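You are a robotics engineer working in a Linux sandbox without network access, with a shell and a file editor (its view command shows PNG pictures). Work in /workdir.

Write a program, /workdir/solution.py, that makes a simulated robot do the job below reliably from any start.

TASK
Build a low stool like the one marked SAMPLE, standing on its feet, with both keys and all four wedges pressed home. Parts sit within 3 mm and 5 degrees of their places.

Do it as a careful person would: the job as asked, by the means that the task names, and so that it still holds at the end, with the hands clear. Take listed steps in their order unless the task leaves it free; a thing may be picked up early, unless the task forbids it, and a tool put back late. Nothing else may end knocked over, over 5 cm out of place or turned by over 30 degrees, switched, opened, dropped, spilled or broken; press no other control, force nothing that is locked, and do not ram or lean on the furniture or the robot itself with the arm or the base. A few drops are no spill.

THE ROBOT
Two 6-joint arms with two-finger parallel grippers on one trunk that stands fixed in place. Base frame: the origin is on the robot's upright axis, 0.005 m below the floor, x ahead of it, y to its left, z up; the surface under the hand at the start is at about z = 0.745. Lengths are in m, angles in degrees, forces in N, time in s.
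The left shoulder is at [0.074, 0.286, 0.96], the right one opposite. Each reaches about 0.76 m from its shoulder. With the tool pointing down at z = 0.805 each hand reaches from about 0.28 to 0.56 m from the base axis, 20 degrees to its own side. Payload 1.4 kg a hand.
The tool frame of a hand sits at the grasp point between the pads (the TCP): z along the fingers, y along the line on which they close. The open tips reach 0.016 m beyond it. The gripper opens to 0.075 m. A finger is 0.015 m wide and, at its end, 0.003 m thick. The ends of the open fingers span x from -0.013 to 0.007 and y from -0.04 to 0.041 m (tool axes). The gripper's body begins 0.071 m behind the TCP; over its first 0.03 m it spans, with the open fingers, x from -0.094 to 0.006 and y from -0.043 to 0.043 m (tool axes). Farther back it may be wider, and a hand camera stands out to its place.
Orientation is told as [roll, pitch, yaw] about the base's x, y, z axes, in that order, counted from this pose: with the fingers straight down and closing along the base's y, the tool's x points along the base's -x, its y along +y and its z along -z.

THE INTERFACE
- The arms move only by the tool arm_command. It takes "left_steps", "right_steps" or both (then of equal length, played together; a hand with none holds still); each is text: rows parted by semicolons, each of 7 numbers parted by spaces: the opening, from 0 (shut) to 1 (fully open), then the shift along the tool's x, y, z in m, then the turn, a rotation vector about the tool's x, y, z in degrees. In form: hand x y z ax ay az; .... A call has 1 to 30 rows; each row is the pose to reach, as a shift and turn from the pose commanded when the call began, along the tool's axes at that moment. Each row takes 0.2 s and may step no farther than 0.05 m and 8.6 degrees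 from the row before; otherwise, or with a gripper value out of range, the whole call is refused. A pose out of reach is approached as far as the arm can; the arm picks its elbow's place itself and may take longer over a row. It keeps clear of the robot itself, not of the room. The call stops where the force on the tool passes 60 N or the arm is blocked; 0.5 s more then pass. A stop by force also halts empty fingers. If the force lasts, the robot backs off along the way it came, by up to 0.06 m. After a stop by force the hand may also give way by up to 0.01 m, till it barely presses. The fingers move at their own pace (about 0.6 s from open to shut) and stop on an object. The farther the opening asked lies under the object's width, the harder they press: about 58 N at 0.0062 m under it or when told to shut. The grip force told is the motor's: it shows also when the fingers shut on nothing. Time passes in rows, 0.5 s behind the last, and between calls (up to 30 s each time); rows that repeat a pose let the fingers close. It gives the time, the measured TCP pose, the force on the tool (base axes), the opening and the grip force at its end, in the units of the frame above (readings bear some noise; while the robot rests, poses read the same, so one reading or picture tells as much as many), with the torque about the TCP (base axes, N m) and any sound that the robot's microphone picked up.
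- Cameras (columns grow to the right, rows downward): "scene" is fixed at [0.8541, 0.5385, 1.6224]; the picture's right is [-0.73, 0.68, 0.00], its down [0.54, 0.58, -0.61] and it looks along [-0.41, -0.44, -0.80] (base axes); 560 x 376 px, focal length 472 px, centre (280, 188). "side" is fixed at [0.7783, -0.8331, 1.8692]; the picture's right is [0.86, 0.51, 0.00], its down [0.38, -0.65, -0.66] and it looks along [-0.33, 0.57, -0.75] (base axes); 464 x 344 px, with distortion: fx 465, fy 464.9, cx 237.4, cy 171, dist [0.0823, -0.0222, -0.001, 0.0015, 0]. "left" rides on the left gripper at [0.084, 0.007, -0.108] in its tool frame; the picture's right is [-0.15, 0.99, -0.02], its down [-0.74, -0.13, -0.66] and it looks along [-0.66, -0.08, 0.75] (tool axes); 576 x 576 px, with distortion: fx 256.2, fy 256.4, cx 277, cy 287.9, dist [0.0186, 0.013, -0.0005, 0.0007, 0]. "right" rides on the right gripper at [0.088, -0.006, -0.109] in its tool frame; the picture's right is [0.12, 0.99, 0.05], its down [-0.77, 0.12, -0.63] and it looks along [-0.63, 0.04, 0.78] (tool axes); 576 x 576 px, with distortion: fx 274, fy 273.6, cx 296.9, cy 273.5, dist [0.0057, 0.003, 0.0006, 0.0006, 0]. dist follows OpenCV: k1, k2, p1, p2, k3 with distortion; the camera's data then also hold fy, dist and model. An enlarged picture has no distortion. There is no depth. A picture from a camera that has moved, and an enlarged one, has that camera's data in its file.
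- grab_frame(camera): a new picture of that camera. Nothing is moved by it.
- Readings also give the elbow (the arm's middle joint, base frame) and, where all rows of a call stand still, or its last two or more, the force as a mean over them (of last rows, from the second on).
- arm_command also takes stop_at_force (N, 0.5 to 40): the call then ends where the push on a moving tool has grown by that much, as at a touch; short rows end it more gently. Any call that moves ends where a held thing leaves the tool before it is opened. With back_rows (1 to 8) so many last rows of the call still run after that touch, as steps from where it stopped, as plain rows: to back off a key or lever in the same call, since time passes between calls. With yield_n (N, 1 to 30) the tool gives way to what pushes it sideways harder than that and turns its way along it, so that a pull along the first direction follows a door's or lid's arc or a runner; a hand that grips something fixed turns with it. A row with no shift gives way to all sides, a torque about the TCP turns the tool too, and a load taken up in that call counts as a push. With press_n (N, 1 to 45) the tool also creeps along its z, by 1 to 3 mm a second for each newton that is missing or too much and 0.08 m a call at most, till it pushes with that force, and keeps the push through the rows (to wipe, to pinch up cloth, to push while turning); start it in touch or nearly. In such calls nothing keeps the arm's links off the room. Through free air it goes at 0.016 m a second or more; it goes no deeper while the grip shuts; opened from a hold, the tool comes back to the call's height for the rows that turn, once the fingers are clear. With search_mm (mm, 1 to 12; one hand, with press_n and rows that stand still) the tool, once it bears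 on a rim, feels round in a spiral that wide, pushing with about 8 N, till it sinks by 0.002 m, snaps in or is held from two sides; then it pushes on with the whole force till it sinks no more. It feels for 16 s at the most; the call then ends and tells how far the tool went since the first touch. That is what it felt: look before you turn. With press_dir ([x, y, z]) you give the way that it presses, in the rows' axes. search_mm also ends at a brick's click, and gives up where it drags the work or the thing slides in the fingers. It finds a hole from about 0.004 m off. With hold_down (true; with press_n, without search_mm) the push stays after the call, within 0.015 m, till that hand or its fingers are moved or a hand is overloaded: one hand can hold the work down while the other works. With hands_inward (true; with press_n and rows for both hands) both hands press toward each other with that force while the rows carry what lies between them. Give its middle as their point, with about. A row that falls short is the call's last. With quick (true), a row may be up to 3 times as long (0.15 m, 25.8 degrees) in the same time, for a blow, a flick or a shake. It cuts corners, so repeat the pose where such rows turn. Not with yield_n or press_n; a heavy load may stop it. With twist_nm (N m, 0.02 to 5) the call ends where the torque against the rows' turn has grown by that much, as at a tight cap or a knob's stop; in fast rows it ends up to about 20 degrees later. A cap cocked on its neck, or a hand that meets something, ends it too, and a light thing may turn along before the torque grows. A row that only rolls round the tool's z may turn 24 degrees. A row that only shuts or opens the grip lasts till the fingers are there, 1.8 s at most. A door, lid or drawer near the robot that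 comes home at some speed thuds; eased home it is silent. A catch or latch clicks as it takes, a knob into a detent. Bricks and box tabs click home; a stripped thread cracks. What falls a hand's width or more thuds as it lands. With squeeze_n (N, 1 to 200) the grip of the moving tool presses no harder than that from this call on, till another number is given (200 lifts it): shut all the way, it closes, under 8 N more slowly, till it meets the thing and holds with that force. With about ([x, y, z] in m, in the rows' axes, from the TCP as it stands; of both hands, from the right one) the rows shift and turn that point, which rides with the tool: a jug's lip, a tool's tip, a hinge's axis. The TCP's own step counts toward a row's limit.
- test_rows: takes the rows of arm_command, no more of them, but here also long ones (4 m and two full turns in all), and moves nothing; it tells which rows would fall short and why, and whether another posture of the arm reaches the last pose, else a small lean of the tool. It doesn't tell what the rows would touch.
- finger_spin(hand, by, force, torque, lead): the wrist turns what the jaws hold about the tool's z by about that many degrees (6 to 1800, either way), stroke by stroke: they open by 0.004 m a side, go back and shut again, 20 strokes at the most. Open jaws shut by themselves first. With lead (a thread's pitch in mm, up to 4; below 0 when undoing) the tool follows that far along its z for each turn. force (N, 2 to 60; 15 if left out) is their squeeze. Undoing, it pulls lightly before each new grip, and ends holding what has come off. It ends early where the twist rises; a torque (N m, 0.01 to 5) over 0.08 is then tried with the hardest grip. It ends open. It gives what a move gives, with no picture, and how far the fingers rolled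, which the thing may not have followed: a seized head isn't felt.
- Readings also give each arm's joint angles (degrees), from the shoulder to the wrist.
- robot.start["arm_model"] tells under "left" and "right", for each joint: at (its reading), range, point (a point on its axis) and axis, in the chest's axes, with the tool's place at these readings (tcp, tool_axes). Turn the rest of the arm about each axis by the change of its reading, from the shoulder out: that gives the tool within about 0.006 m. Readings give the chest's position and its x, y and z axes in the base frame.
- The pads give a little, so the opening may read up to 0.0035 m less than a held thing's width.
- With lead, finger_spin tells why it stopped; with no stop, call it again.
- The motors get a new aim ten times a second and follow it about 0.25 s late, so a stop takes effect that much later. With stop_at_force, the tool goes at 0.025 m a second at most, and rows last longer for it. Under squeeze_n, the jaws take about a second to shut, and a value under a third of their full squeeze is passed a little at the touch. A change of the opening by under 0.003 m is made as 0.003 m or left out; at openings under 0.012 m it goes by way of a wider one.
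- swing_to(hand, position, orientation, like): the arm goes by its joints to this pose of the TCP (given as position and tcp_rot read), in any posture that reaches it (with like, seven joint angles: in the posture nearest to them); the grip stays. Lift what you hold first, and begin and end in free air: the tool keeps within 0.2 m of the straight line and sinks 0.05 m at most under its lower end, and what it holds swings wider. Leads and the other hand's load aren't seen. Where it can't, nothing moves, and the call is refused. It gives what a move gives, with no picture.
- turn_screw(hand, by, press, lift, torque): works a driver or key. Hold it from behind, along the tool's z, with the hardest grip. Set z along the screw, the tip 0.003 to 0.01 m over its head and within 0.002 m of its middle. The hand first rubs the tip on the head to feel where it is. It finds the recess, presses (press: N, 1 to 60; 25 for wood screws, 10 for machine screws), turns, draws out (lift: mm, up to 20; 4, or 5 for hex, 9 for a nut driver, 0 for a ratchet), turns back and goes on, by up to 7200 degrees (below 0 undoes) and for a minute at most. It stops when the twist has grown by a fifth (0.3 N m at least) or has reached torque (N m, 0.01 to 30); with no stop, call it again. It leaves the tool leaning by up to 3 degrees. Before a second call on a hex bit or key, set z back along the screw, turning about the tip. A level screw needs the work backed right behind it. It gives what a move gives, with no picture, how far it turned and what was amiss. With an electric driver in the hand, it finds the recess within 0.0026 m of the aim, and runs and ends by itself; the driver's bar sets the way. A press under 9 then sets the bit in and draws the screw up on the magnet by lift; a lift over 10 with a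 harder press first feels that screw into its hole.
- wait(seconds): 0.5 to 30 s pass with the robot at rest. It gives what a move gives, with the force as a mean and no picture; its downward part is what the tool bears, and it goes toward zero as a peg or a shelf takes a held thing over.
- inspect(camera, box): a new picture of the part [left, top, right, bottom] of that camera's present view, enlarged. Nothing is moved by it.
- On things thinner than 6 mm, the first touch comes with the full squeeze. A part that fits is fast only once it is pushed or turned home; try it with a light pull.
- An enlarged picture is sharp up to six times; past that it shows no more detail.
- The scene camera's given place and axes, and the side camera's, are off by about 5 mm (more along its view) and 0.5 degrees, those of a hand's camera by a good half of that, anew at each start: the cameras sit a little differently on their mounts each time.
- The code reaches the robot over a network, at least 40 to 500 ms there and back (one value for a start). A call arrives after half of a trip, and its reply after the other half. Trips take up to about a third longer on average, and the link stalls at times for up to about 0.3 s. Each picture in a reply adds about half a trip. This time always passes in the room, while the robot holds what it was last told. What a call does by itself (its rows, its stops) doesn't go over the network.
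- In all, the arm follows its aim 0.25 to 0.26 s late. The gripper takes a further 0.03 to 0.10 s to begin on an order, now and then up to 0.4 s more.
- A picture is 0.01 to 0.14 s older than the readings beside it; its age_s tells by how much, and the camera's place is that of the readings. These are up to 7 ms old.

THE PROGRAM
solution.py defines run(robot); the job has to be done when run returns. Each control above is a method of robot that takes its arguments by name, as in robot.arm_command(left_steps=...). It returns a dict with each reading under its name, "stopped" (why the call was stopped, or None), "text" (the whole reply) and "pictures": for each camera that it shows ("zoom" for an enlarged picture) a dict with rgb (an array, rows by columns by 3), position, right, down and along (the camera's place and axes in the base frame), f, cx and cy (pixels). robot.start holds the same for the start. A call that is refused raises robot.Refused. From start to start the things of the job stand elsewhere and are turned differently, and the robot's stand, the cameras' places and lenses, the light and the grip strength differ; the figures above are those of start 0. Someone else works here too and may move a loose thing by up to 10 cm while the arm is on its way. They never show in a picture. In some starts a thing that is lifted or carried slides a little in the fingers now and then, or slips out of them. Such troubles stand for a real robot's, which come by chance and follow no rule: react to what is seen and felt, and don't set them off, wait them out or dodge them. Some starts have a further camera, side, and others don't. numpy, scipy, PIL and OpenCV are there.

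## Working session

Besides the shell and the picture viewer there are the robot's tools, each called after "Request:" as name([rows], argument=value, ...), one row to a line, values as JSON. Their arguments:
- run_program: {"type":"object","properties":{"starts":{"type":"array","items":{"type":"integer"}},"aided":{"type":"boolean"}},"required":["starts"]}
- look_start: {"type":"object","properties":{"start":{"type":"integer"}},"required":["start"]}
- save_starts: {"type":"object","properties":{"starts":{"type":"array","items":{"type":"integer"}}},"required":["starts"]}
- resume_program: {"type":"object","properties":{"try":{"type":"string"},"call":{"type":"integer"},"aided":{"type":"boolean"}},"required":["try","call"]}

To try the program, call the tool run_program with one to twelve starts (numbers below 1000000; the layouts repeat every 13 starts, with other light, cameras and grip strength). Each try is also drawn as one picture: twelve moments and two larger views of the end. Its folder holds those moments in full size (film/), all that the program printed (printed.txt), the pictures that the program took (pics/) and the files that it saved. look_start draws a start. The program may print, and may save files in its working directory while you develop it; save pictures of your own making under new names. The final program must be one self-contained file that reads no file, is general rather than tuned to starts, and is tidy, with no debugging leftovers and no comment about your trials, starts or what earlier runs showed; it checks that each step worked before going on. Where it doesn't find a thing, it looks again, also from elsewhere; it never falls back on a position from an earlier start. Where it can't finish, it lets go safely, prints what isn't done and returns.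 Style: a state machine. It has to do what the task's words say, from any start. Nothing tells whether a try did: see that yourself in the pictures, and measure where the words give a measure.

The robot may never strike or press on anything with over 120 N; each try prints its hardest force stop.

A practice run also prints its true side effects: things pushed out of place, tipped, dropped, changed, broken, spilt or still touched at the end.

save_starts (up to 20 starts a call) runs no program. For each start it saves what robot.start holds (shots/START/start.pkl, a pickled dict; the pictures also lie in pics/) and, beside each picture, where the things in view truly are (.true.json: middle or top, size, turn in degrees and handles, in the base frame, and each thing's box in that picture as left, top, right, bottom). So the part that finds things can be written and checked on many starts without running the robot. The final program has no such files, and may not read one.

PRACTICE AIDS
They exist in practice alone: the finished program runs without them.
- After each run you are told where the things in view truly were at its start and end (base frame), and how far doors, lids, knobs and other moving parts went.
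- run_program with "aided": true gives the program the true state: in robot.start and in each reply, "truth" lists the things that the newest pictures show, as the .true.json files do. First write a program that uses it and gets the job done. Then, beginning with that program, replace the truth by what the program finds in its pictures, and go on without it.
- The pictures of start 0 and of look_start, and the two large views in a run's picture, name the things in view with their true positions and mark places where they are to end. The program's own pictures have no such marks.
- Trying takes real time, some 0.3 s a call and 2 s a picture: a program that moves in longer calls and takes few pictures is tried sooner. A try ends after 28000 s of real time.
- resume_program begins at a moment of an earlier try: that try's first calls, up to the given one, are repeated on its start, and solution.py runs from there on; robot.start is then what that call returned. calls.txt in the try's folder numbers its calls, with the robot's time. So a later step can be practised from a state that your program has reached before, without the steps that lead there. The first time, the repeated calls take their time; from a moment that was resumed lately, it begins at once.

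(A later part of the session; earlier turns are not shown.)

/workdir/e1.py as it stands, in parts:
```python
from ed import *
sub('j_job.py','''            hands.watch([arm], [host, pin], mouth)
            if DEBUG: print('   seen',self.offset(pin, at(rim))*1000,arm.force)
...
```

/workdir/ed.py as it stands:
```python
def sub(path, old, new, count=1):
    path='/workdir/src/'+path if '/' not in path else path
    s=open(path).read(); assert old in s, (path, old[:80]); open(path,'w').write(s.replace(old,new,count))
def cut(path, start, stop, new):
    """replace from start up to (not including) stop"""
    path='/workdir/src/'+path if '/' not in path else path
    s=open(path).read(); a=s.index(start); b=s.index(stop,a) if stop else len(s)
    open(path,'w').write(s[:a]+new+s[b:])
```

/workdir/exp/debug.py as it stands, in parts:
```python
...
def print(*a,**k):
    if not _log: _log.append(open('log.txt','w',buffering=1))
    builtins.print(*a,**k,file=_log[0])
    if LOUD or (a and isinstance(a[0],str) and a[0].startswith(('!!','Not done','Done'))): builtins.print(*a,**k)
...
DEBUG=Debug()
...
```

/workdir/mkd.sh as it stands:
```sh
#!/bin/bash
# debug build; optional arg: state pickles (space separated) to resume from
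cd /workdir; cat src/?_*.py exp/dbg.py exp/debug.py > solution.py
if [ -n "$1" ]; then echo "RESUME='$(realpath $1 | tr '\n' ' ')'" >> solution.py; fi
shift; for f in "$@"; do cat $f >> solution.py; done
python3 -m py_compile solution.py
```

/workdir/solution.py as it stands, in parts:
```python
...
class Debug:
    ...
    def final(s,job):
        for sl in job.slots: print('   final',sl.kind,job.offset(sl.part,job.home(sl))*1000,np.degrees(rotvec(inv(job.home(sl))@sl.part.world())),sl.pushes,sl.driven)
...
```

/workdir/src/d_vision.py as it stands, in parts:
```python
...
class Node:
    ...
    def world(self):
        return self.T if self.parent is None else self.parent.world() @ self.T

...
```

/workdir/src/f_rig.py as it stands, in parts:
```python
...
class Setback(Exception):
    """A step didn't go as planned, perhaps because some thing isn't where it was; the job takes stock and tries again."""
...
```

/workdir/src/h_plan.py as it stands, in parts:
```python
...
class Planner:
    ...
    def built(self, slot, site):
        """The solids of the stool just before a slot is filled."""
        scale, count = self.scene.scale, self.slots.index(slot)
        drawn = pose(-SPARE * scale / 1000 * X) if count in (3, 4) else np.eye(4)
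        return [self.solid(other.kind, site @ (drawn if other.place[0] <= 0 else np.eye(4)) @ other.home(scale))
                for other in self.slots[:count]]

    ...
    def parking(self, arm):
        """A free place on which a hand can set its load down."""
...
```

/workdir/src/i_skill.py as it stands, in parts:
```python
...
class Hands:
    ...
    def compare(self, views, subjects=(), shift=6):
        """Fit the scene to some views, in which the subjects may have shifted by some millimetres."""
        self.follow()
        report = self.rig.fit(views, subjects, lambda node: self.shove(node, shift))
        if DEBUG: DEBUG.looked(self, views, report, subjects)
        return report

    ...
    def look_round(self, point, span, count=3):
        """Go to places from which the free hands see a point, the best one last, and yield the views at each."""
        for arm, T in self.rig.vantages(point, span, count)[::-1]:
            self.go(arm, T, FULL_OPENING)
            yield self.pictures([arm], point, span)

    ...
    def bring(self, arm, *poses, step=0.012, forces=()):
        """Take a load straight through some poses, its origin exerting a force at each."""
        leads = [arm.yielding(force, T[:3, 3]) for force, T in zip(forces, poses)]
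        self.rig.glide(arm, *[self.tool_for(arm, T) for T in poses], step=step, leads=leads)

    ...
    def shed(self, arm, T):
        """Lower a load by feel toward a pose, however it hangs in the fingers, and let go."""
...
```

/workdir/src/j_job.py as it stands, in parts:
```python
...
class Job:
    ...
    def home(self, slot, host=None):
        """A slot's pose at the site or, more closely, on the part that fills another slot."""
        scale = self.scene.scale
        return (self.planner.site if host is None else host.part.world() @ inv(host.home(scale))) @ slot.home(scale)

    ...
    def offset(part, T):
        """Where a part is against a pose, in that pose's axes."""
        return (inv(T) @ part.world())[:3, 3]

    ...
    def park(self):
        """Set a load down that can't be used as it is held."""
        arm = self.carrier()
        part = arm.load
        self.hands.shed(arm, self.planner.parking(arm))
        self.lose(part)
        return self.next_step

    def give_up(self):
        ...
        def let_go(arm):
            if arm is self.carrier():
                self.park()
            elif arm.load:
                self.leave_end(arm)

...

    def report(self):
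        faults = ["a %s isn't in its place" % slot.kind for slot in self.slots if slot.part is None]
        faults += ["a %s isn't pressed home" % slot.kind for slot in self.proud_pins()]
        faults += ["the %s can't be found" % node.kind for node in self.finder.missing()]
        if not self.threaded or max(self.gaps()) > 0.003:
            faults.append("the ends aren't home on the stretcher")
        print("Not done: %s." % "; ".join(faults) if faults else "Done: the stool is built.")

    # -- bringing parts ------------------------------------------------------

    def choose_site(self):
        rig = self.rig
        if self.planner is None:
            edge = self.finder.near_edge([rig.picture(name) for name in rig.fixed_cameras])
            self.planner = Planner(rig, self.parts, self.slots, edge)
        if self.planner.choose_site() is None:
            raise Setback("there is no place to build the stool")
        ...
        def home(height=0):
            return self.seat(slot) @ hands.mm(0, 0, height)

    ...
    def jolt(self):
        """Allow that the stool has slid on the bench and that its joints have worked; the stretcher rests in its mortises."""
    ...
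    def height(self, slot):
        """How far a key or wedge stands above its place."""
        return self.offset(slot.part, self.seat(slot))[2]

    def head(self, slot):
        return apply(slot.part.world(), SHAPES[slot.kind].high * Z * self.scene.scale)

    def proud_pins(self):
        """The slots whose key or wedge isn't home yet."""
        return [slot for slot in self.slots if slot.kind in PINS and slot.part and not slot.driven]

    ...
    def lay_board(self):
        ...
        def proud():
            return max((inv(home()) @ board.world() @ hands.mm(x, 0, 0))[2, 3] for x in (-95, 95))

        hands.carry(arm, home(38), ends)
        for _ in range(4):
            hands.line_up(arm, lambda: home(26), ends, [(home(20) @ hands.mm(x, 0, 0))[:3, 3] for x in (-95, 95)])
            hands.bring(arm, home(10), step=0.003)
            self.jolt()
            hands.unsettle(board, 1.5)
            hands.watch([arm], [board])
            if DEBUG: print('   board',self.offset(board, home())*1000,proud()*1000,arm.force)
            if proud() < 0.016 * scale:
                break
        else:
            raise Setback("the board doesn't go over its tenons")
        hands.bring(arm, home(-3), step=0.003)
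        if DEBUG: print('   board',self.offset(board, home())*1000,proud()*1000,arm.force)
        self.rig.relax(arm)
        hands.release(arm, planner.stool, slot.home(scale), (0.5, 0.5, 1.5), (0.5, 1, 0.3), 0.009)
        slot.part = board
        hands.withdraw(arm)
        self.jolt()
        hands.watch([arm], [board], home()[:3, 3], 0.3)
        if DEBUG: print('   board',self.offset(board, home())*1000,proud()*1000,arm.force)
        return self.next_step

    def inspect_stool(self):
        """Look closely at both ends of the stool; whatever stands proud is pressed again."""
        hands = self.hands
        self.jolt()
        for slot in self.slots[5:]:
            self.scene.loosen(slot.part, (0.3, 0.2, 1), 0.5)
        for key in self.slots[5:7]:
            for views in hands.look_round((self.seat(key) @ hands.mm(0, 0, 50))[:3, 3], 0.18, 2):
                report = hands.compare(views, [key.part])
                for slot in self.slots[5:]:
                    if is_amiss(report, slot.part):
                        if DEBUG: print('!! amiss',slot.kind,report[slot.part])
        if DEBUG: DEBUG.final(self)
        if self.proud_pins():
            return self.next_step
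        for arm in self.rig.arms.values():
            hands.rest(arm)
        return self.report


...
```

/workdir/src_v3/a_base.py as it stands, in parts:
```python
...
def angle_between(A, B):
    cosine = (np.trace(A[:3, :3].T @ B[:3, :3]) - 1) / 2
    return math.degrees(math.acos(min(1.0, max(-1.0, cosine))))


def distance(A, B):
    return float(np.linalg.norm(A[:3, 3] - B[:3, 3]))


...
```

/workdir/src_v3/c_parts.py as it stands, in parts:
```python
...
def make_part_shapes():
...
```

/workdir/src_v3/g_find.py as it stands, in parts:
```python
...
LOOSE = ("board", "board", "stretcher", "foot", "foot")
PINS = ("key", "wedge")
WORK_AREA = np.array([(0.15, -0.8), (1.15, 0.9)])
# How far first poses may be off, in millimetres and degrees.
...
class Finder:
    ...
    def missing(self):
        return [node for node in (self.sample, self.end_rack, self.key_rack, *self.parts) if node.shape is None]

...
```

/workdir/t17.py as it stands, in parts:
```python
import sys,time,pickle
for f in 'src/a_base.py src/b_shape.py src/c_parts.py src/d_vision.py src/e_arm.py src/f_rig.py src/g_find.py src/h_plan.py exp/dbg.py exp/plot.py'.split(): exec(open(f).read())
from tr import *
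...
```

```bash
cd /workdir && cat > e7.py <<'EOF'
from ed import *
sub('j_job.py','''            if proud() < 0.016 * scale:
                break
        else:
            raise Setback("the board doesn't go over its tenons")
        hands.bring(arm, home(-3), step=0.003)
        if DEBUG: print('   board',self.offset(board, home())*1000,proud()*1000,arm.force)
''','''            if proud() < 0.016 * scale:
                hands.bring(arm, home(-3), step=0.003)
                if DEBUG: print('   board',self.offset(board, home())*1000,proud()*1000,arm.force)
                if proud() < 0.003:
                    break
        else:
            raise Setback("the board doesn't go over its tenons")
''')
cut('j_job.py','''    def inspect_stool(self):''','''        if DEBUG: DEBUG.final''','''    def inspect_stool(self):
        """Look closely at both ends of the stool; a wedge that stands proud is pressed again."""
        hands = self.hands
        self.jolt()
        for key in self.slots[5:7]:
            for views in hands.look_round(self.head(key), 0.18, 1):
                hands.compare(views, [slot.part for slot in self.slots[9:]])
        for slot in self.slots[9:]:
            slot.driven = self.height(slot) < 0.001 or slot.pushes > 2
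''')
cut('j_job.py','''    def report(self):''','''    # -- bringing parts''','''    def report(self):
        def is_off(slot):
            T = self.home(slot, self.slots[3]) if self.threaded else self.home(slot)
            return distance(slot.part.world(), T) > 0.003 or angle_between(slot.part.world(), T) > 5

        faults = {"not found": self.finder.missing(),
                  "not built in": [slot for slot in self.slots if slot.part is None],
                  "not pressed home": self.proud_pins(),
                  "not in its place": [slot for slot in self.slots if slot.part and is_off(slot)]}
        lines = ["%s: %s" % (fault, ", ".join(thing.kind for thing in things)) for fault, things in faults.items() if things]
        print("Not done; %s." % "; ".join(lines) if lines else "Done: the stool is built.")

''')
sub('j_job.py','''                self.park()
            elif''','''                self.hands.shed(arm, self.planner.parking(arm))
            elif''')
sub('g_find.py','PINS = ("key", "wedge")\n','')
EOF
python3 e7.py; sed -n 1,56p src/c_parts.py; cat exp/dbg.py | head -5; grep -n 'DEBUG' src/*.py | grep -v ':\s*if DEBUG[^:]*: ' ; cat lint.py
```

```text
# ----------------------------------------------------------------------------
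# The stool's parts, the racks and the robot, in millimetres at scale 1.
# In the stool's frame x runs along the stretcher, y across and z up from the bench.
# ----------------------------------------------------------------------------


def make_part_shapes():
    def prong(side):
        levels = ((10, 0.4, 15, 114), (10, 2.4, 15, 127.2), (8, 2.83, 13, 130))
        return loft(*[(-x, x, 34 + side * inner, 34 + side * outer, z) for x, inner, outer, z in levels])

    toe = np.vstack([box(-21, 21, 35.4, 66, 0, 24), box(-21, 21, 82, 82, 0, 12)[:4], [(21, 82, 0), (21, 82, 12)]])
    nose = np.vstack([box(119, 137, -12, 12, 7, 37), [(141, y, z) for y in (-9.2, 9.2) for z in (9.8, 34.2)]])
    stub = loft((-8, 8, -33, 33, -18), (-10, 10, -35, 35, -15), (-10, 10, -35, 35, 0))
    pieces = {
        "foot": mirrored([np.unique(toe, axis=0)], Y) + mirrored([box(10.4, 21, -35.4, 35.4, 0, 24)], X)
        + [box(-10.4, 10.4, -35.4, 35.4, 0, 5)],
        "end": mirrored([box(-10, 10, 12.4, 63, 0, 110), box(-10, 10, 19, 49, 110, 114), prong(1), prong(-1)], Y)
        + [box(-10, 10, -12.4, 12.4, 0, 38.6), box(-10, 10, -12.4, 12.4, 69.4, 110), stub],
        "stretcher": [box(-85, 85, -12, 12, 0, 44)]
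        + mirrored([box(85, 103, -12, 12, 7, 37), nose] + mirrored([box(103, 119, 5.4, 12, 7, 37)], Y), X),
        "board": [box(-84.6, 84.6, -28, 28, 0, 18)]
        + mirrored([box(105.4, 140, -28, 28, 0, 18)] + mirrored([box(84.6, 105.4, 15.4, 28, 0, 18)], Y), X),
        "key": [loft((-4.75, 4.75, -5, 5, 0), (-8.75, 8.75, -5, 5, 64))],
        "wedge": [loft((-9.5, 9.5, -0.65, 0.65, 0), (-9.5, 9.5, -3.63, 3.63, 36))],
        "end rack": [box(-65, 65, -52, 52, 0, 22)],
        "key rack": [box(-95, 95, -47.5, 47.5, 0, 22)],
        "racked ends": mirrored([box(30, 50, -63, 63, 0, 140)], X),
    }
    trestle = [np.vstack(mirrored([toe], Y)) + (95, 0, 0), box(85, 105, -63, 63, 24, 134), box(105, 141, -12, 12, 63, 93),
               loft((105, 114.5, -5, 5, 57), (105, 122.5, -5, 5, 121))]
    seat = [box(-140, 140, 6, 62, 134, 152)] + mirrored([box(85, 105, 19, 49, 152, 154), box(85.5, 104.5, 31, 37, 154, 172)], X)
    pieces["sample"] = mirrored(trestle, X) + mirrored(seat, Y) + [box(-85, 85, -12, 12, 56, 100)]
    return {kind: Shape(solid) for kind, solid in pieces.items()}


SHAPES = make_part_shapes()
# The ways in which a part may rest, upright first.
RESTS = {"foot": [np.eye(3), rot(Y, 90), rot(Y, 180)], "board": [np.eye(3)], "stretcher": [np.eye(3), rot(X, 90)],
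         "end": [np.eye(3), rot(Y, 90)], "key": [np.eye(3), rot(X, 90), rot(Y, 86.4)], "wedge": [np.eye(3), rot(X, 85.3)]}


def rest_of(kind, T):
    """Which of its rests a part at a pose is nearest to."""
    return int(np.argmax([R[2] @ T[2, :3] for R in RESTS[kind]]))


def lying_pose(shape, scale, rest):
    """The pose of a shape that rests in some way on the plane z = 0, its middle over the origin."""
    corners = shape.corners @ rest.T * scale
    low, high = corners.min(0), corners.max(0)
    return pose(-np.r_[(low + high)[:2] / 2, low[2]], rest)


def overlay(scene,view,k=1.5):
    im=cv2.resize(view.rgb,None,fx=k,fy=k,interpolation=cv2.INTER_CUBIC)
    im=(255*(im/255.)**0.8).astype(np.uint8)
    m=scene.marks(view,3.0)
    if len(m):
import symtable,builtins,ast,sys,re
src=open(sys.argv[1] if len(sys.argv)>1 else 'solution.py').read()
top=symtable.symtable(src,'s','exec'); G={s.get_name() for s in top.get_symbols() if s.is_assigned() or s.is_imported()}|set(dir(builtins))
def walk(t):
    for s in t.get_symbols():
        if s.is_global() and s.is_referenced() and s.get_name() not in G: print('undefined',s.get_name(),'in',t.get_name())
    for c in t.get_children(): walk(c)
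walk(top)
tree=ast.parse(src)
defined={n.name for n in ast.walk(tree) if isinstance(n,(ast.FunctionDef,ast.ClassDef))}|{n.attr for n in ast.walk(tree) if isinstance(n,ast.Attribute) and isinstance(n.ctx,ast.Store)}
for n in ast.walk(tree):
    if isinstance(n,ast.Attribute) and n.attr not in defined:
        b=n.value.id if isinstance(n.value,ast.Name) else n.value.attr if isinstance(n.value,ast.Attribute) else ''
        if b in('self','rig','hands','planner','finder','scene','arm','holder','slot') and n.attr not in('__dict__',): print('attr?',b,n.attr,n.lineno)
for n in ast.walk(tree):
    if isinstance(n,ast.FunctionDef):
        if len(re.findall(r'\b%s\b'%n.name,src))<2 and not n.name.startswith('__') and n.name not in('persistent_id','persistent_load','reducer_override'): print('unused def',n.name)
        st={x.id for x in ast.walk(n) if isinstance(x,ast.Name) and isinstance(x.ctx,ast.Store)}; ld={x.id for x in ast.walk(n) if isinstance(x,ast.Name) and isinstance(x.ctx,ast.Load)}
        if st-ld-{'_'}: print('unused var',n.name,st-ld-{'_'})
for g in G-set(dir(builtins)):
    if len(re.findall(r'\b%s\b'%g,src))<2: print('unused global',g)
```

```bash
cd /workdir && python3 - <<'EOF'
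from ed import *
sub('c_parts.py','SHAPES = make_part_shapes()\n','SHAPES = make_part_shapes()\nPINS = ("key", "wedge")  # the parts of dark wood\n')
EOF
cat > mkfinal.sh <<'EOF'
#!/bin/bash
cd /workdir; cat src/?_*.py | grep -v '^\s*if DEBUG' > final.py
python3 -m py_compile final.py && python3 lint.py final.py; grep -n DEBUG final.py; wc -l final.py
[ "$1" = use ] && cp final.py solution.py
true
EOF
chmod +x mkfinal.sh; ./mkfinal.sh; awk 'length>140' final.py | wc -l; cp -r src src_v4; ./mkd.sh; python3 lint.py; df -h /workdir | tail -1
```

```text
2969 final.py
2
unused var fit {'cams'}
/dev/vda        252G  7.0G   75G   9% /
```

Request:
run_program(starts=[13,14,15,16,17,18,19,20,21,23,24,25], aided=true)

```text
start 13: the program ran to its end; ended at 1007 s after 706 calls; force stops 0; side effects: none; picture: runs/043_start13/film.png
truly, at the start (base frame, m): stool stretcher middle [0.498, -0.254, 0.767], turned 179.0 degrees; stool end middle [0.473, -0.36, 0.822], turned -96.0 degrees; stool foot middle [0.365, 0.092, 0.757], turned -158.0 degrees; seat board middle [0.44, -0.083, 0.754], turned 40.0 degrees; tusk key middle [0.34, -0.376, 0.78], turned -96.0 degrees; stool end middle [0.465, -0.439, 0.822], turned -96.0 degrees; stool foot middle [0.546, 0.133, 0.757], turned 173.0 degrees; seat board middle [0.358, 0.399, 0.754], turned 81.0 degrees; tusk key middle [0.334, -0.435, 0.78], turned -96.0 degrees; tenon wedge middle [0.291, -0.324, 0.771], turned -96.0 degrees; tenon wedge middle [0.286, -0.371, 0.771], turned -96.0 degrees; tenon wedge middle [0.281, -0.418, 0.771], turned -96.0 degrees; tenon wedge middle [0.276, -0.466, 0.771], turned -96.0 degrees
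truly, at the end (base frame, m): stool stretcher middle [0.384, -0.086, 0.822], turned -90.0 degrees; stool end middle [0.383, 0.007, 0.824], turned -90.0 degrees; stool foot middle [0.384, 0.008, 0.757], turned -90.0 degrees; seat board middle [0.417, -0.087, 0.886], turned 90.0 degrees; tusk key middle [0.384, 0.024, 0.834], turned 90.0 degrees; stool end middle [0.383, -0.18, 0.824], turned -91.0 degrees; stool foot middle [0.383, -0.18, 0.757], turned -90.0 degrees; seat board middle [0.35, -0.086, 0.886], turned -90.0 degrees; tusk key middle [0.384, -0.197, 0.835], turned -89.0 degrees; tenon wedge middle [0.35, 0.008, 0.899], turned -91.0 degrees; tenon wedge middle [0.417, 0.007, 0.899], turned 89.0 degrees; tenon wedge middle [0.35, -0.18, 0.899], turned -91.0 degrees; tenon wedge middle [0.417, -0.18, 0.899], turned -90.0 degrees
Done: the stool is built.

start 14: the program ran to its end; ended at 1003 s after 709 calls; force stops 0; side effects: none; picture: runs/043_start14/film.png
truly, at the start (base frame, m): stool stretcher middle [0.504, -0.264, 0.759], turned -7.0 degrees; stool end middle [0.541, -0.368, 0.812], turned -95.0 degrees; stool foot middle [0.591, -0.017, 0.75], turned 129.0 degrees; seat board middle [0.538, 0.144, 0.747], turned 3.0 degrees; tusk key middle [0.407, -0.385, 0.772], turned -95.0 degrees; stool end middle [0.534, -0.443, 0.812], turned -95.0 degrees; stool foot middle [0.631, 0.421, 0.75], turned 98.0 degrees; seat board middle [0.588, 0.245, 0.747], turned 165.0 degrees; tusk key middle [0.402, -0.441, 0.772], turned -95.0 degrees; tenon wedge middle [0.36, -0.336, 0.763], turned -95.0 degrees; tenon wedge middle [0.356, -0.381, 0.763], turned -95.0 degrees; tenon wedge middle [0.351, -0.426, 0.763], turned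 -95.0 degrees; tenon wedge middle [0.347, -0.471, 0.763], turned -95.0 degrees
truly, at the end (base frame, m): stool stretcher middle [0.431, -0.116, 0.811], turned 90.0 degrees; stool end middle [0.431, -0.027, 0.814], turned -90.0 degrees; stool foot middle [0.431, -0.206, 0.75], turned 90.0 degrees; seat board middle [0.399, -0.117, 0.873], turned -90.0 degrees; tusk key middle [0.431, -0.011, 0.823], turned 90.0 degrees; stool end middle [0.431, -0.206, 0.814], turned -90.0 degrees; stool foot middle [0.431, -0.027, 0.75], turned 90.0 degrees; seat board middle [0.463, -0.116, 0.873], turned 90.0 degrees; tusk key middle [0.431, -0.222, 0.823], turned -90.0 degrees; tenon wedge middle [0.399, -0.027, 0.886], turned -91.0 degrees; tenon wedge middle [0.463, -0.027, 0.886], turned -90.0 degrees; tenon wedge middle [0.399, -0.206, 0.886], turned -90.0 degrees; tenon wedge middle [0.463, -0.206, 0.886], turned -89.0 degrees
Done: the stool is built.

start 15: the program ran to its end; ended at 523 s after 306 calls; force stops 0; side effects: none; picture: runs/043_start15/film.png
truly, at the start (base frame, m): stool stretcher middle [0.605, 0.14, 0.758], turned -99.0 degrees; stool end middle [0.622, -0.1, 0.81], turned -83.0 degrees; stool foot middle [0.477, 0.062, 0.748], turned 9.0 degrees; seat board middle [0.53, 0.407, 0.746], turned 35.0 degrees; tusk key middle [0.495, -0.144, 0.771], turned -83.0 degrees; stool end middle [0.631, -0.173, 0.81], turned -83.0 degrees; stool foot middle [0.385, 0.656, 0.748], turned -111.0 degrees; seat board middle [0.493, 0.553, 0.746], turned 12.0 degrees; tusk key middle [0.501, -0.2, 0.771], turned -83.0 degrees; tenon wedge middle [0.439, -0.107, 0.761], turned -83.0 degrees; tenon wedge middle [0.444, -0.152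, 0.761], turned -83.0 degrees; tenon wedge middle [0.45, -0.196, 0.761], turned -83.0 degrees; tenon wedge middle [0.455, -0.24, 0.761], turned -83.0 degrees
truly, at the end (base frame, m): stool stretcher middle [0.442, 0.062, 0.809], turned 100.0 degrees; stool end middle [0.427, 0.149, 0.811], turned -80.0 degrees; stool foot middle [0.427, 0.148, 0.748], turned 100.0 degrees; seat board middle [0.53, 0.407, 0.746], turned 35.0 degrees; tusk key middle [0.495, -0.144, 0.771], turned -83.0 degrees; stool end middle [0.457, -0.025, 0.811], turned -80.0 degrees; stool foot middle [0.456, -0.024, 0.748], turned -80.0 degrees; seat board middle [0.493, 0.553, 0.746], turned 12.0 degrees; tusk key middle [0.501, -0.2, 0.771], turned -83.0 degrees; tenon wedge middle [0.439, -0.107, 0.761], turned -83.0 degrees; tenon wedge middle [0.444, -0.152, 0.761], turned -83.0 degrees; tenon wedge middle [0.45, -0.196, 0.761], turned -83.0 degrees; tenon wedge middle [0.455, -0.24, 0.761], turned -83.0 degrees
!! [251] no key can be brought to its place ['shift_part'] []
!! [258] no key can be brought to its place ['shift_part'] []
!! [264] no key can be brought to its place ['shift_part'] []
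!! [270] no key can be brought to its place ['shift_part'] []
!! [276] no key can be brought to its place ['shift_part'] []
!! [282] no key can be brought to its place ['shift_part'] []
!! [288] no key can be brought to its place ['shift_part'] []
!! [294] no key can be brought to its place ['shift_part'] []
!! [300] no key can be brought to its place ['shift_part'] []
Not done; not built in: key, key, board, board, wedge, wedge, wedge, wedge.

start 16: the program ran to its end; ended at 1465 s after 973 calls; force stops 0; side effects: none; picture: runs/043_start16/film.png
truly, at the start (base frame, m): stool stretcher middle [0.446, 0.048, 0.755], turned -151.0 degrees; stool end middle [0.485, -0.203, 0.808], turned -94.0 degrees; stool foot middle [0.546, 0.198, 0.745], turned -137.0 degrees; seat board middle [0.441, 0.336, 0.743], turned -4.0 degrees; tusk key middle [0.352, -0.224, 0.768], turned -94.0 degrees; stool end middle [0.48, -0.279, 0.808], turned -94.0 degrees; stool foot middle [0.512, 0.515, 0.745], turned 66.0 degrees; seat board middle [0.441, 0.434, 0.743], turned 174.0 degrees; tusk key middle [0.349, -0.281, 0.768], turned -94.0 degrees; tenon wedge middle [0.303, -0.175, 0.759], turned -94.0 degrees; tenon wedge middle [0.3, -0.221, 0.759], turned -94.0 degrees; tenon wedge middle [0.297, -0.267, 0.759], turned -94.0 degrees; tenon wedge middle [0.294, -0.313, 0.759], turned -94.0 degrees
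truly, at the end (base frame, m): stool stretcher middle [0.351, 0.006, 0.808], turned -91.0 degrees; stool end middle [0.353, 0.096, 0.81], turned -91.0 degrees; stool foot middle [0.352, 0.097, 0.745], turned -91.0 degrees; seat board middle [0.319, 0.006, 0.87], turned -91.0 degrees; tusk key middle [0.353, 0.113, 0.821], turned -91.0 degrees; stool end middle [0.349, -0.085, 0.81], turned -91.0 degrees; stool foot middle [0.35, -0.085, 0.745], turned 89.0 degrees; seat board middle [0.383, 0.005, 0.87], turned 89.0 degrees; tusk key middle [0.349, -0.101, 0.821], turned -91.0 degrees; tenon wedge middle [0.32, 0.097, 0.883], turned 89.0 degrees; tenon wedge middle [0.385, 0.096, 0.883], turned -90.0 degrees; tenon wedge middle [0.317, -0.084, 0.883], turned -91.0 degrees; tenon wedge middle [0.382, -0.085, 0.883], turned -91.0 degrees
Done: the stool is built.

start 17: the program ran to its end; ended at 1099 s after 875 calls; force stops 0; side effects: none; picture: runs/043_start17/film.png
truly, at the start (base frame, m): stool stretcher middle [0.63, 0.028, 0.763], turned -162.0 degrees; stool end middle [0.637, -0.086, 0.816], turned -77.0 degrees; stool foot middle [0.438, 0.346, 0.754], turned 0.0 degrees; seat board middle [0.516, 0.183, 0.751], turned 0.0 degrees; tusk key middle [0.516, -0.144, 0.777], turned -77.0 degrees; stool end middle [0.654, -0.16, 0.816], turned -77.0 degrees; stool foot middle [0.404, 0.596, 0.754], turned -36.0 degrees; seat board middle [0.438, 0.502, 0.751], turned 26.0 degrees; tusk key middle [0.528, -0.199, 0.777], turned -77.0 degrees; tenon wedge middle [0.455, -0.112, 0.767], turned -77.0 degrees; tenon wedge middle [0.465, -0.156, 0.767], turned -77.0 degrees; tenon wedge middle [0.475, -0.201, 0.767], turned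 -77.0 degrees; tenon wedge middle [0.485, -0.245, 0.767], turned -77.0 degrees
truly, at the end (base frame, m): stool stretcher middle [0.431, 0.112, 0.816], turned -80.0 degrees; stool end middle [0.415, 0.201, 0.818], turned -80.0 degrees; stool foot middle [0.415, 0.201, 0.754], turned -80.0 degrees; seat board middle [0.462, 0.118, 0.878], turned -80.0 degrees; tusk key middle [0.412, 0.217, 0.827], turned -80.0 degrees; stool end middle [0.447, 0.024, 0.818], turned -80.0 degrees; stool foot middle [0.447, 0.024, 0.754], turned -80.0 degrees; seat board middle [0.399, 0.106, 0.878], turned -80.0 degrees; tusk key middle [0.45, 0.008, 0.829], turned 101.0 degrees; tenon wedge middle [0.383, 0.195, 0.89], turned -80.0 degrees; tenon wedge middle [0.415, 0.018, 0.89], turned -80.0 degrees; tenon wedge middle [0.446, 0.206, 0.89], turned -80.0 degrees; tenon wedge middle [0.478, 0.029, 0.89], turned -79.0 degrees
Done: the stool is built.

start 18: the program ran to its end; ended at 1127 s after 835 calls; force stops 0; side effects: none; picture: runs/043_start18/film.png
truly, at the start (base frame, m): stool stretcher middle [0.44, -0.108, 0.757], turned -17.0 degrees; stool end middle [0.493, -0.332, 0.81], turned -97.0 degrees; stool foot middle [0.463, 0.048, 0.748], turned 77.0 degrees; seat board middle [0.459, 0.22, 0.745], turned -4.0 degrees; tusk key middle [0.359, -0.345, 0.77], turned -97.0 degrees; stool end middle [0.484, -0.406, 0.81], turned -97.0 degrees; stool foot middle [0.369, 0.403, 0.748], turned -16.0 degrees; seat board middle [0.542, 0.289, 0.745], turned -3.0 degrees; tusk key middle [0.352, -0.401, 0.77], turned -97.0 degrees; tenon wedge middle [0.313, -0.295, 0.761], turned -97.0 degrees; tenon wedge middle [0.307, -0.34, 0.761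], turned -97.0 degrees; tenon wedge middle [0.302, -0.384, 0.761], turned -97.0 degrees; tenon wedge middle [0.297, -0.429, 0.761], turned -97.0 degrees
truly, at the end (base frame, m): stool stretcher middle [0.38, -0.104, 0.809], turned 90.0 degrees; stool end middle [0.379, -0.014, 0.812], turned -89.0 degrees; stool foot middle [0.381, -0.193, 0.748], turned 90.0 degrees; seat board middle [0.348, -0.104, 0.871], turned -90.0 degrees; tusk key middle [0.379, 0.002, 0.82], turned -90.0 degrees; stool end middle [0.38, -0.193, 0.812], turned -90.0 degrees; stool foot middle [0.379, -0.014, 0.748], turned -89.0 degrees; seat board middle [0.412, -0.104, 0.871], turned -90.0 degrees; tusk key middle [0.381, -0.209, 0.82], turned 90.0 degrees; tenon wedge middle [0.347, -0.015, 0.883], turned -90.0 degrees; tenon wedge middle [0.411, -0.014, 0.883], turned -89.0 degrees; tenon wedge middle [0.348, -0.193, 0.883], turned -91.0 degrees; tenon wedge middle [0.412, -0.193, 0.883], turned -90.0 degrees
!! [534] the board isn't where it should be ['fetch_part', 'fetch', 'take'] []
!! lost board [538]
!! found board moved 82 turned 3 up [  0.   0. 100.] low -0 [545]
Done: the stool is built.

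start 19: the program ran to its end; ended at 1054 s after 678 calls; force stops 0; side effects: none; picture: runs/043_start19/film.png
truly, at the start (base frame, m): stool stretcher middle [0.457, -0.335, 0.76], turned -17.0 degrees; stool end middle [0.434, -0.446, 0.814], turned -102.0 degrees; stool foot middle [0.495, -0.199, 0.75], turned 16.0 degrees; seat board middle [0.472, 0.014, 0.747], turned -7.0 degrees; tusk key middle [0.3, -0.449, 0.773], turned -102.0 degrees; stool end middle [0.419, -0.522, 0.814], turned -102.0 degrees; stool foot middle [0.532, 0.315, 0.75], turned 1.0 degrees; seat board middle [0.57, 0.122, 0.747], turned -11.0 degrees; tusk key middle [0.289, -0.505, 0.773], turned -102.0 degrees; tenon wedge middle [0.257, -0.393, 0.764], turned -102.0 degrees; tenon wedge middle [0.248, -0.439, 0.764], turned -102.0 degrees; tenon wedge middle [0.239, -0.484, 0.764], turned -102.0 degrees; tenon wedge middle [0.229, -0.53, 0.764], turned -102.0 degrees
truly, at the end (base frame, m): stool stretcher middle [0.366, -0.134, 0.814], turned 81.0 degrees; stool end middle [0.381, -0.043, 0.816], turned -99.0 degrees; stool foot middle [0.351, -0.224, 0.75], turned -100.0 degrees; seat board middle [0.399, -0.14, 0.877], turned 80.0 degrees; tusk key middle [0.384, -0.027, 0.826], turned 81.0 degrees; stool end middle [0.351, -0.225, 0.816], turned -100.0 degrees; stool foot middle [0.382, -0.043, 0.75], turned 81.0 degrees; seat board middle [0.334, -0.129, 0.877], turned -100.0 degrees; tusk key middle [0.348, -0.24, 0.827], turned 80.0 degrees; tenon wedge middle [0.349, -0.038, 0.889], turned 80.0 degrees; tenon wedge middle [0.414, -0.049, 0.889], turned 81.0 degrees; tenon wedge middle [0.319, -0.219, 0.889], turned -100.0 degrees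; tenon wedge middle [0.384, -0.23, 0.889], turned -99.0 degrees
Done: the stool is built.

start 20: the program ran to its end; ended at 2585 s after 1998 calls; force stops 0; side effects: none; picture: runs/043_start20/film.png
truly, at the start (base frame, m): stool stretcher middle [0.419, -0.132, 0.768], turned -80.0 degrees; stool end middle [0.663, -0.306, 0.824], turned -75.0 degrees; stool foot middle [0.592, -0.036, 0.758], turned 42.0 degrees; seat board middle [0.455, 0.182, 0.755], turned 19.0 degrees; tusk key middle [0.544, -0.368, 0.782], turned -75.0 degrees; stool end middle [0.683, -0.382, 0.824], turned -75.0 degrees; stool foot middle [0.325, 0.428, 0.758], turned -53.0 degrees; seat board middle [0.477, 0.288, 0.755], turned 26.0 degrees; tusk key middle [0.56, -0.425, 0.782], turned -75.0 degrees; tenon wedge middle [0.48, -0.336, 0.772], turned -75.0 degrees; tenon wedge middle [0.492, -0.382, 0.772], turned -75.0 degrees; tenon wedge middle [0.504, -0.429, 0.772], turned -75.0 degrees; tenon wedge middle [0.516, -0.475, 0.772], turned -75.0 degrees
truly, at the end (base frame, m): stool stretcher middle [0.505, -0.088, 0.823], turned -89.0 degrees; stool end middle [0.503, 0.006, 0.826], turned -89.0 degrees; stool foot middle [0.503, 0.007, 0.758], turned 91.0 degrees; seat board middle [0.471, -0.088, 0.888], turned 91.0 degrees; tusk key middle [0.503, 0.024, 0.838], turned 91.0 degrees; stool end middle [0.506, -0.182, 0.826], turned -89.0 degrees; stool foot middle [0.506, -0.182, 0.758], turned -89.0 degrees; seat board middle [0.539, -0.087, 0.888], turned -89.0 degrees; tusk key middle [0.507, -0.199, 0.834], turned 91.0 degrees; tenon wedge middle [0.469, 0.006, 0.901], turned -90.0 degrees; tenon wedge middle [0.537, 0.007, 0.901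], turned -89.0 degrees; tenon wedge middle [0.472, -0.182, 0.901], turned -90.0 degrees; tenon wedge middle [0.54, -0.181, 0.901], turned -89.0 degrees
Done: the stool is built.

start 21: the program ran to its end; ended at 1034 s after 733 calls; force stops 0; side effects: none; picture: runs/043_start21/film.png
truly, at the start (base frame, m): stool stretcher middle [0.503, 0.099, 0.756], turned 1.0 degrees; stool end middle [0.613, -0.252, 0.808], turned -86.0 degrees; stool foot middle [0.543, -0.023, 0.747], turned -147.0 degrees; seat board middle [0.621, 0.526, 0.744], turned -153.0 degrees; tusk key middle [0.484, -0.29, 0.769], turned -86.0 degrees; stool end middle [0.618, -0.327, 0.808], turned -86.0 degrees; stool foot middle [0.437, 0.168, 0.747], turned 99.0 degrees; seat board middle [0.496, 0.314, 0.744], turned -145.0 degrees; tusk key middle [0.487, -0.346, 0.769], turned -86.0 degrees; tenon wedge middle [0.429, -0.25, 0.76], turned -86.0 degrees; tenon wedge middle [0.432, -0.295, 0.76], turned -86.0 degrees; tenon wedge middle [0.435, -0.339, 0.76], turned -86.0 degrees; tenon wedge middle [0.439, -0.384, 0.76], turned -86.0 degrees
truly, at the end (base frame, m): stool stretcher middle [0.442, -0.029, 0.808], turned 91.0 degrees; stool end middle [0.441, 0.06, 0.81], turned -89.0 degrees; stool foot middle [0.441, 0.06, 0.747], turned -90.0 degrees; seat board middle [0.474, -0.029, 0.869], turned 91.0 degrees; tusk key middle [0.441, 0.076, 0.82], turned -90.0 degrees; stool end middle [0.444, -0.118, 0.81], turned -89.0 degrees; stool foot middle [0.444, -0.118, 0.747], turned 91.0 degrees; seat board middle [0.411, -0.029, 0.869], turned 91.0 degrees; tusk key middle [0.444, -0.134, 0.821], turned 91.0 degrees; tenon wedge middle [0.409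, 0.06, 0.881], turned -90.0 degrees; tenon wedge middle [0.473, 0.06, 0.881], turned -89.0 degrees; tenon wedge middle [0.412, -0.118, 0.881], turned -90.0 degrees; tenon wedge middle [0.476, -0.117, 0.881], turned -89.0 degrees
!! [34] the stretcher isn't where it should be ['clear_site', 'move', 'fetch'] []
!! lost stretcher [39]
!! found stretcher moved 96 turned 0 up [  0.   0. 100.] low -0 [46]
Done: the stool is built.

start 23: the program ran to its end; ended at 1080 s after 724 calls; force stops 0; side effects: none; picture: runs/043_start23/film.png
truly, at the start (base frame, m): stool stretcher middle [0.677, -0.047, 0.77], turned -178.0 degrees; stool end middle [0.603, -0.165, 0.822], turned -83.0 degrees; stool foot middle [0.489, 0.077, 0.76], turned 97.0 degrees; seat board middle [0.437, 0.258, 0.758], turned 31.0 degrees; tusk key middle [0.476, -0.21, 0.783], turned -83.0 degrees; stool end middle [0.612, -0.24, 0.822], turned -83.0 degrees; stool foot middle [0.543, 0.604, 0.76], turned 161.0 degrees; seat board middle [0.549, 0.447, 0.758], turned -156.0 degrees; tusk key middle [0.483, -0.266, 0.783], turned -83.0 degrees; tenon wedge middle [0.42, -0.172, 0.774], turned -83.0 degrees; tenon wedge middle [0.425, -0.217, 0.774], turned -83.0 degrees; tenon wedge middle [0.43, -0.262, 0.774], turned -83.0 degrees; tenon wedge middle [0.436, -0.306, 0.774], turned -83.0 degrees
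truly, at the end (base frame, m): stool stretcher middle [0.429, 0.003, 0.822], turned -80.0 degrees; stool end middle [0.415, 0.091, 0.824], turned -80.0 degrees; stool foot middle [0.414, 0.091, 0.76], turned 100.0 degrees; seat board middle [0.398, -0.002, 0.883], turned -81.0 degrees; tusk key middle [0.412, 0.107, 0.832], turned -80.0 degrees; stool end middle [0.444, -0.084, 0.824], turned -80.0 degrees; stool foot middle [0.444, -0.085, 0.76], turned 100.0 degrees; seat board middle [0.461, 0.009, 0.883], turned 99.0 degrees; tusk key middle [0.447, -0.1, 0.835], turned 100.0 degrees; tenon wedge middle [0.383, 0.086, 0.896], turned -79.0 degrees; tenon wedge middle [0.446, 0.097, 0.896], turned -80.0 degrees; tenon wedge middle [0.413, -0.09, 0.896], turned -81.0 degrees; tenon wedge middle [0.475, -0.079, 0.896], turned -80.0 degrees
Done: the stool is built.

start 24: the program ran to its end; ended at 1463 s after 1057 calls; force stops 0; side effects: none; picture: runs/043_start24/film.png
truly, at the start (base frame, m): stool stretcher middle [0.477, -0.211, 0.766], turned 86.0 degrees; stool end middle [0.511, -0.432, 0.82], turned -99.0 degrees; stool foot middle [0.599, -0.16, 0.757], turned -30.0 degrees; seat board middle [0.527, 0.081, 0.754], turned -23.0 degrees; tusk key middle [0.377, -0.44, 0.78], turned -99.0 degrees; stool end middle [0.499, -0.508, 0.82], turned -99.0 degrees; stool foot middle [0.63, 0.293, 0.757], turned -147.0 degrees; seat board middle [0.537, 0.191, 0.754], turned -14.0 degrees; tusk key middle [0.368, -0.498, 0.78], turned -99.0 degrees; tenon wedge middle [0.331, -0.387, 0.77], turned -99.0 degrees; tenon wedge middle [0.324, -0.433, 0.77], turned -99.0 degrees; tenon wedge middle [0.317, -0.479, 0.77], turned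 -99.0 degrees; tenon wedge middle [0.31, -0.525, 0.77], turned -99.0 degrees
truly, at the end (base frame, m): stool stretcher middle [0.401, -0.155, 0.82], turned 79.0 degrees; stool end middle [0.418, -0.065, 0.822], turned -101.0 degrees; stool foot middle [0.418, -0.064, 0.757], turned -101.0 degrees; seat board middle [0.433, -0.161, 0.883], turned -101.0 degrees; tusk key middle [0.421, -0.048, 0.833], turned 79.0 degrees; stool end middle [0.384, -0.245, 0.822], turned -101.0 degrees; stool foot middle [0.384, -0.245, 0.757], turned -101.0 degrees; seat board middle [0.369, -0.149, 0.883], turned -101.0 degrees; tusk key middle [0.38, -0.261, 0.833], turned 79.0 degrees; tenon wedge middle [0.385, -0.058, 0.896], turned -101.0 degrees; tenon wedge middle [0.45, -0.071, 0.896], turned -101.0 degrees; tenon wedge middle [0.351, -0.239, 0.896], turned -101.0 degrees; tenon wedge middle [0.416, -0.251, 0.896], turned -101.0 degrees
Done: the stool is built.

start 25: the program ran to its end; ended at 1010 s after 748 calls; force stops 0; side effects: none; picture: runs/043_start25/film.png
truly, at the start (base frame, m): stool stretcher middle [0.467, -0.015, 0.752], turned -82.0 degrees; stool end middle [0.596, -0.25, 0.806], turned -93.0 degrees; stool foot middle [0.582, 0.08, 0.742], turned 60.0 degrees; seat board middle [0.535, 0.237, 0.739], turned -10.0 degrees; tusk key middle [0.464, -0.272, 0.765], turned -93.0 degrees; stool end middle [0.592, -0.327, 0.806], turned -93.0 degrees; stool foot middle [0.572, 0.483, 0.742], turned -81.0 degrees; seat board middle [0.549, 0.358, 0.739], turned -3.0 degrees; tusk key middle [0.461, -0.33, 0.765], turned -93.0 degrees; tenon wedge middle [0.413, -0.224, 0.756], turned -93.0 degrees; tenon wedge middle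 [0.411, -0.271, 0.756], turned -93.0 degrees; tenon wedge middle [0.408, -0.317, 0.756], turned -93.0 degrees; tenon wedge middle [0.406, -0.363, 0.756], turned -93.0 degrees
truly, at the end (base frame, m): stool stretcher middle [0.46, -0.038, 0.806], turned -90.0 degrees; stool end middle [0.461, 0.054, 0.808], turned -90.0 degrees; stool foot middle [0.46, -0.13, 0.742], turned 90.0 degrees; seat board middle [0.427, -0.038, 0.869], turned -90.0 degrees; tusk key middle [0.461, 0.071, 0.817], turned -90.0 degrees; stool end middle [0.46, -0.13, 0.808], turned -90.0 degrees; stool foot middle [0.46, 0.055, 0.742], turned -90.0 degrees; seat board middle [0.494, -0.038, 0.869], turned -90.0 degrees; tusk key middle [0.46, -0.146, 0.819], turned 89.0 degrees; tenon wedge middle [0.428, 0.054, 0.882], turned -91.0 degrees; tenon wedge middle [0.494, 0.054, 0.882], turned -90.0 degrees; tenon wedge middle [0.427, -0.13, 0.882], turned -91.0 degrees; tenon wedge middle [0.493, -0.13, 0.882], turned -90.0 degrees
Done: the stool is built.
```

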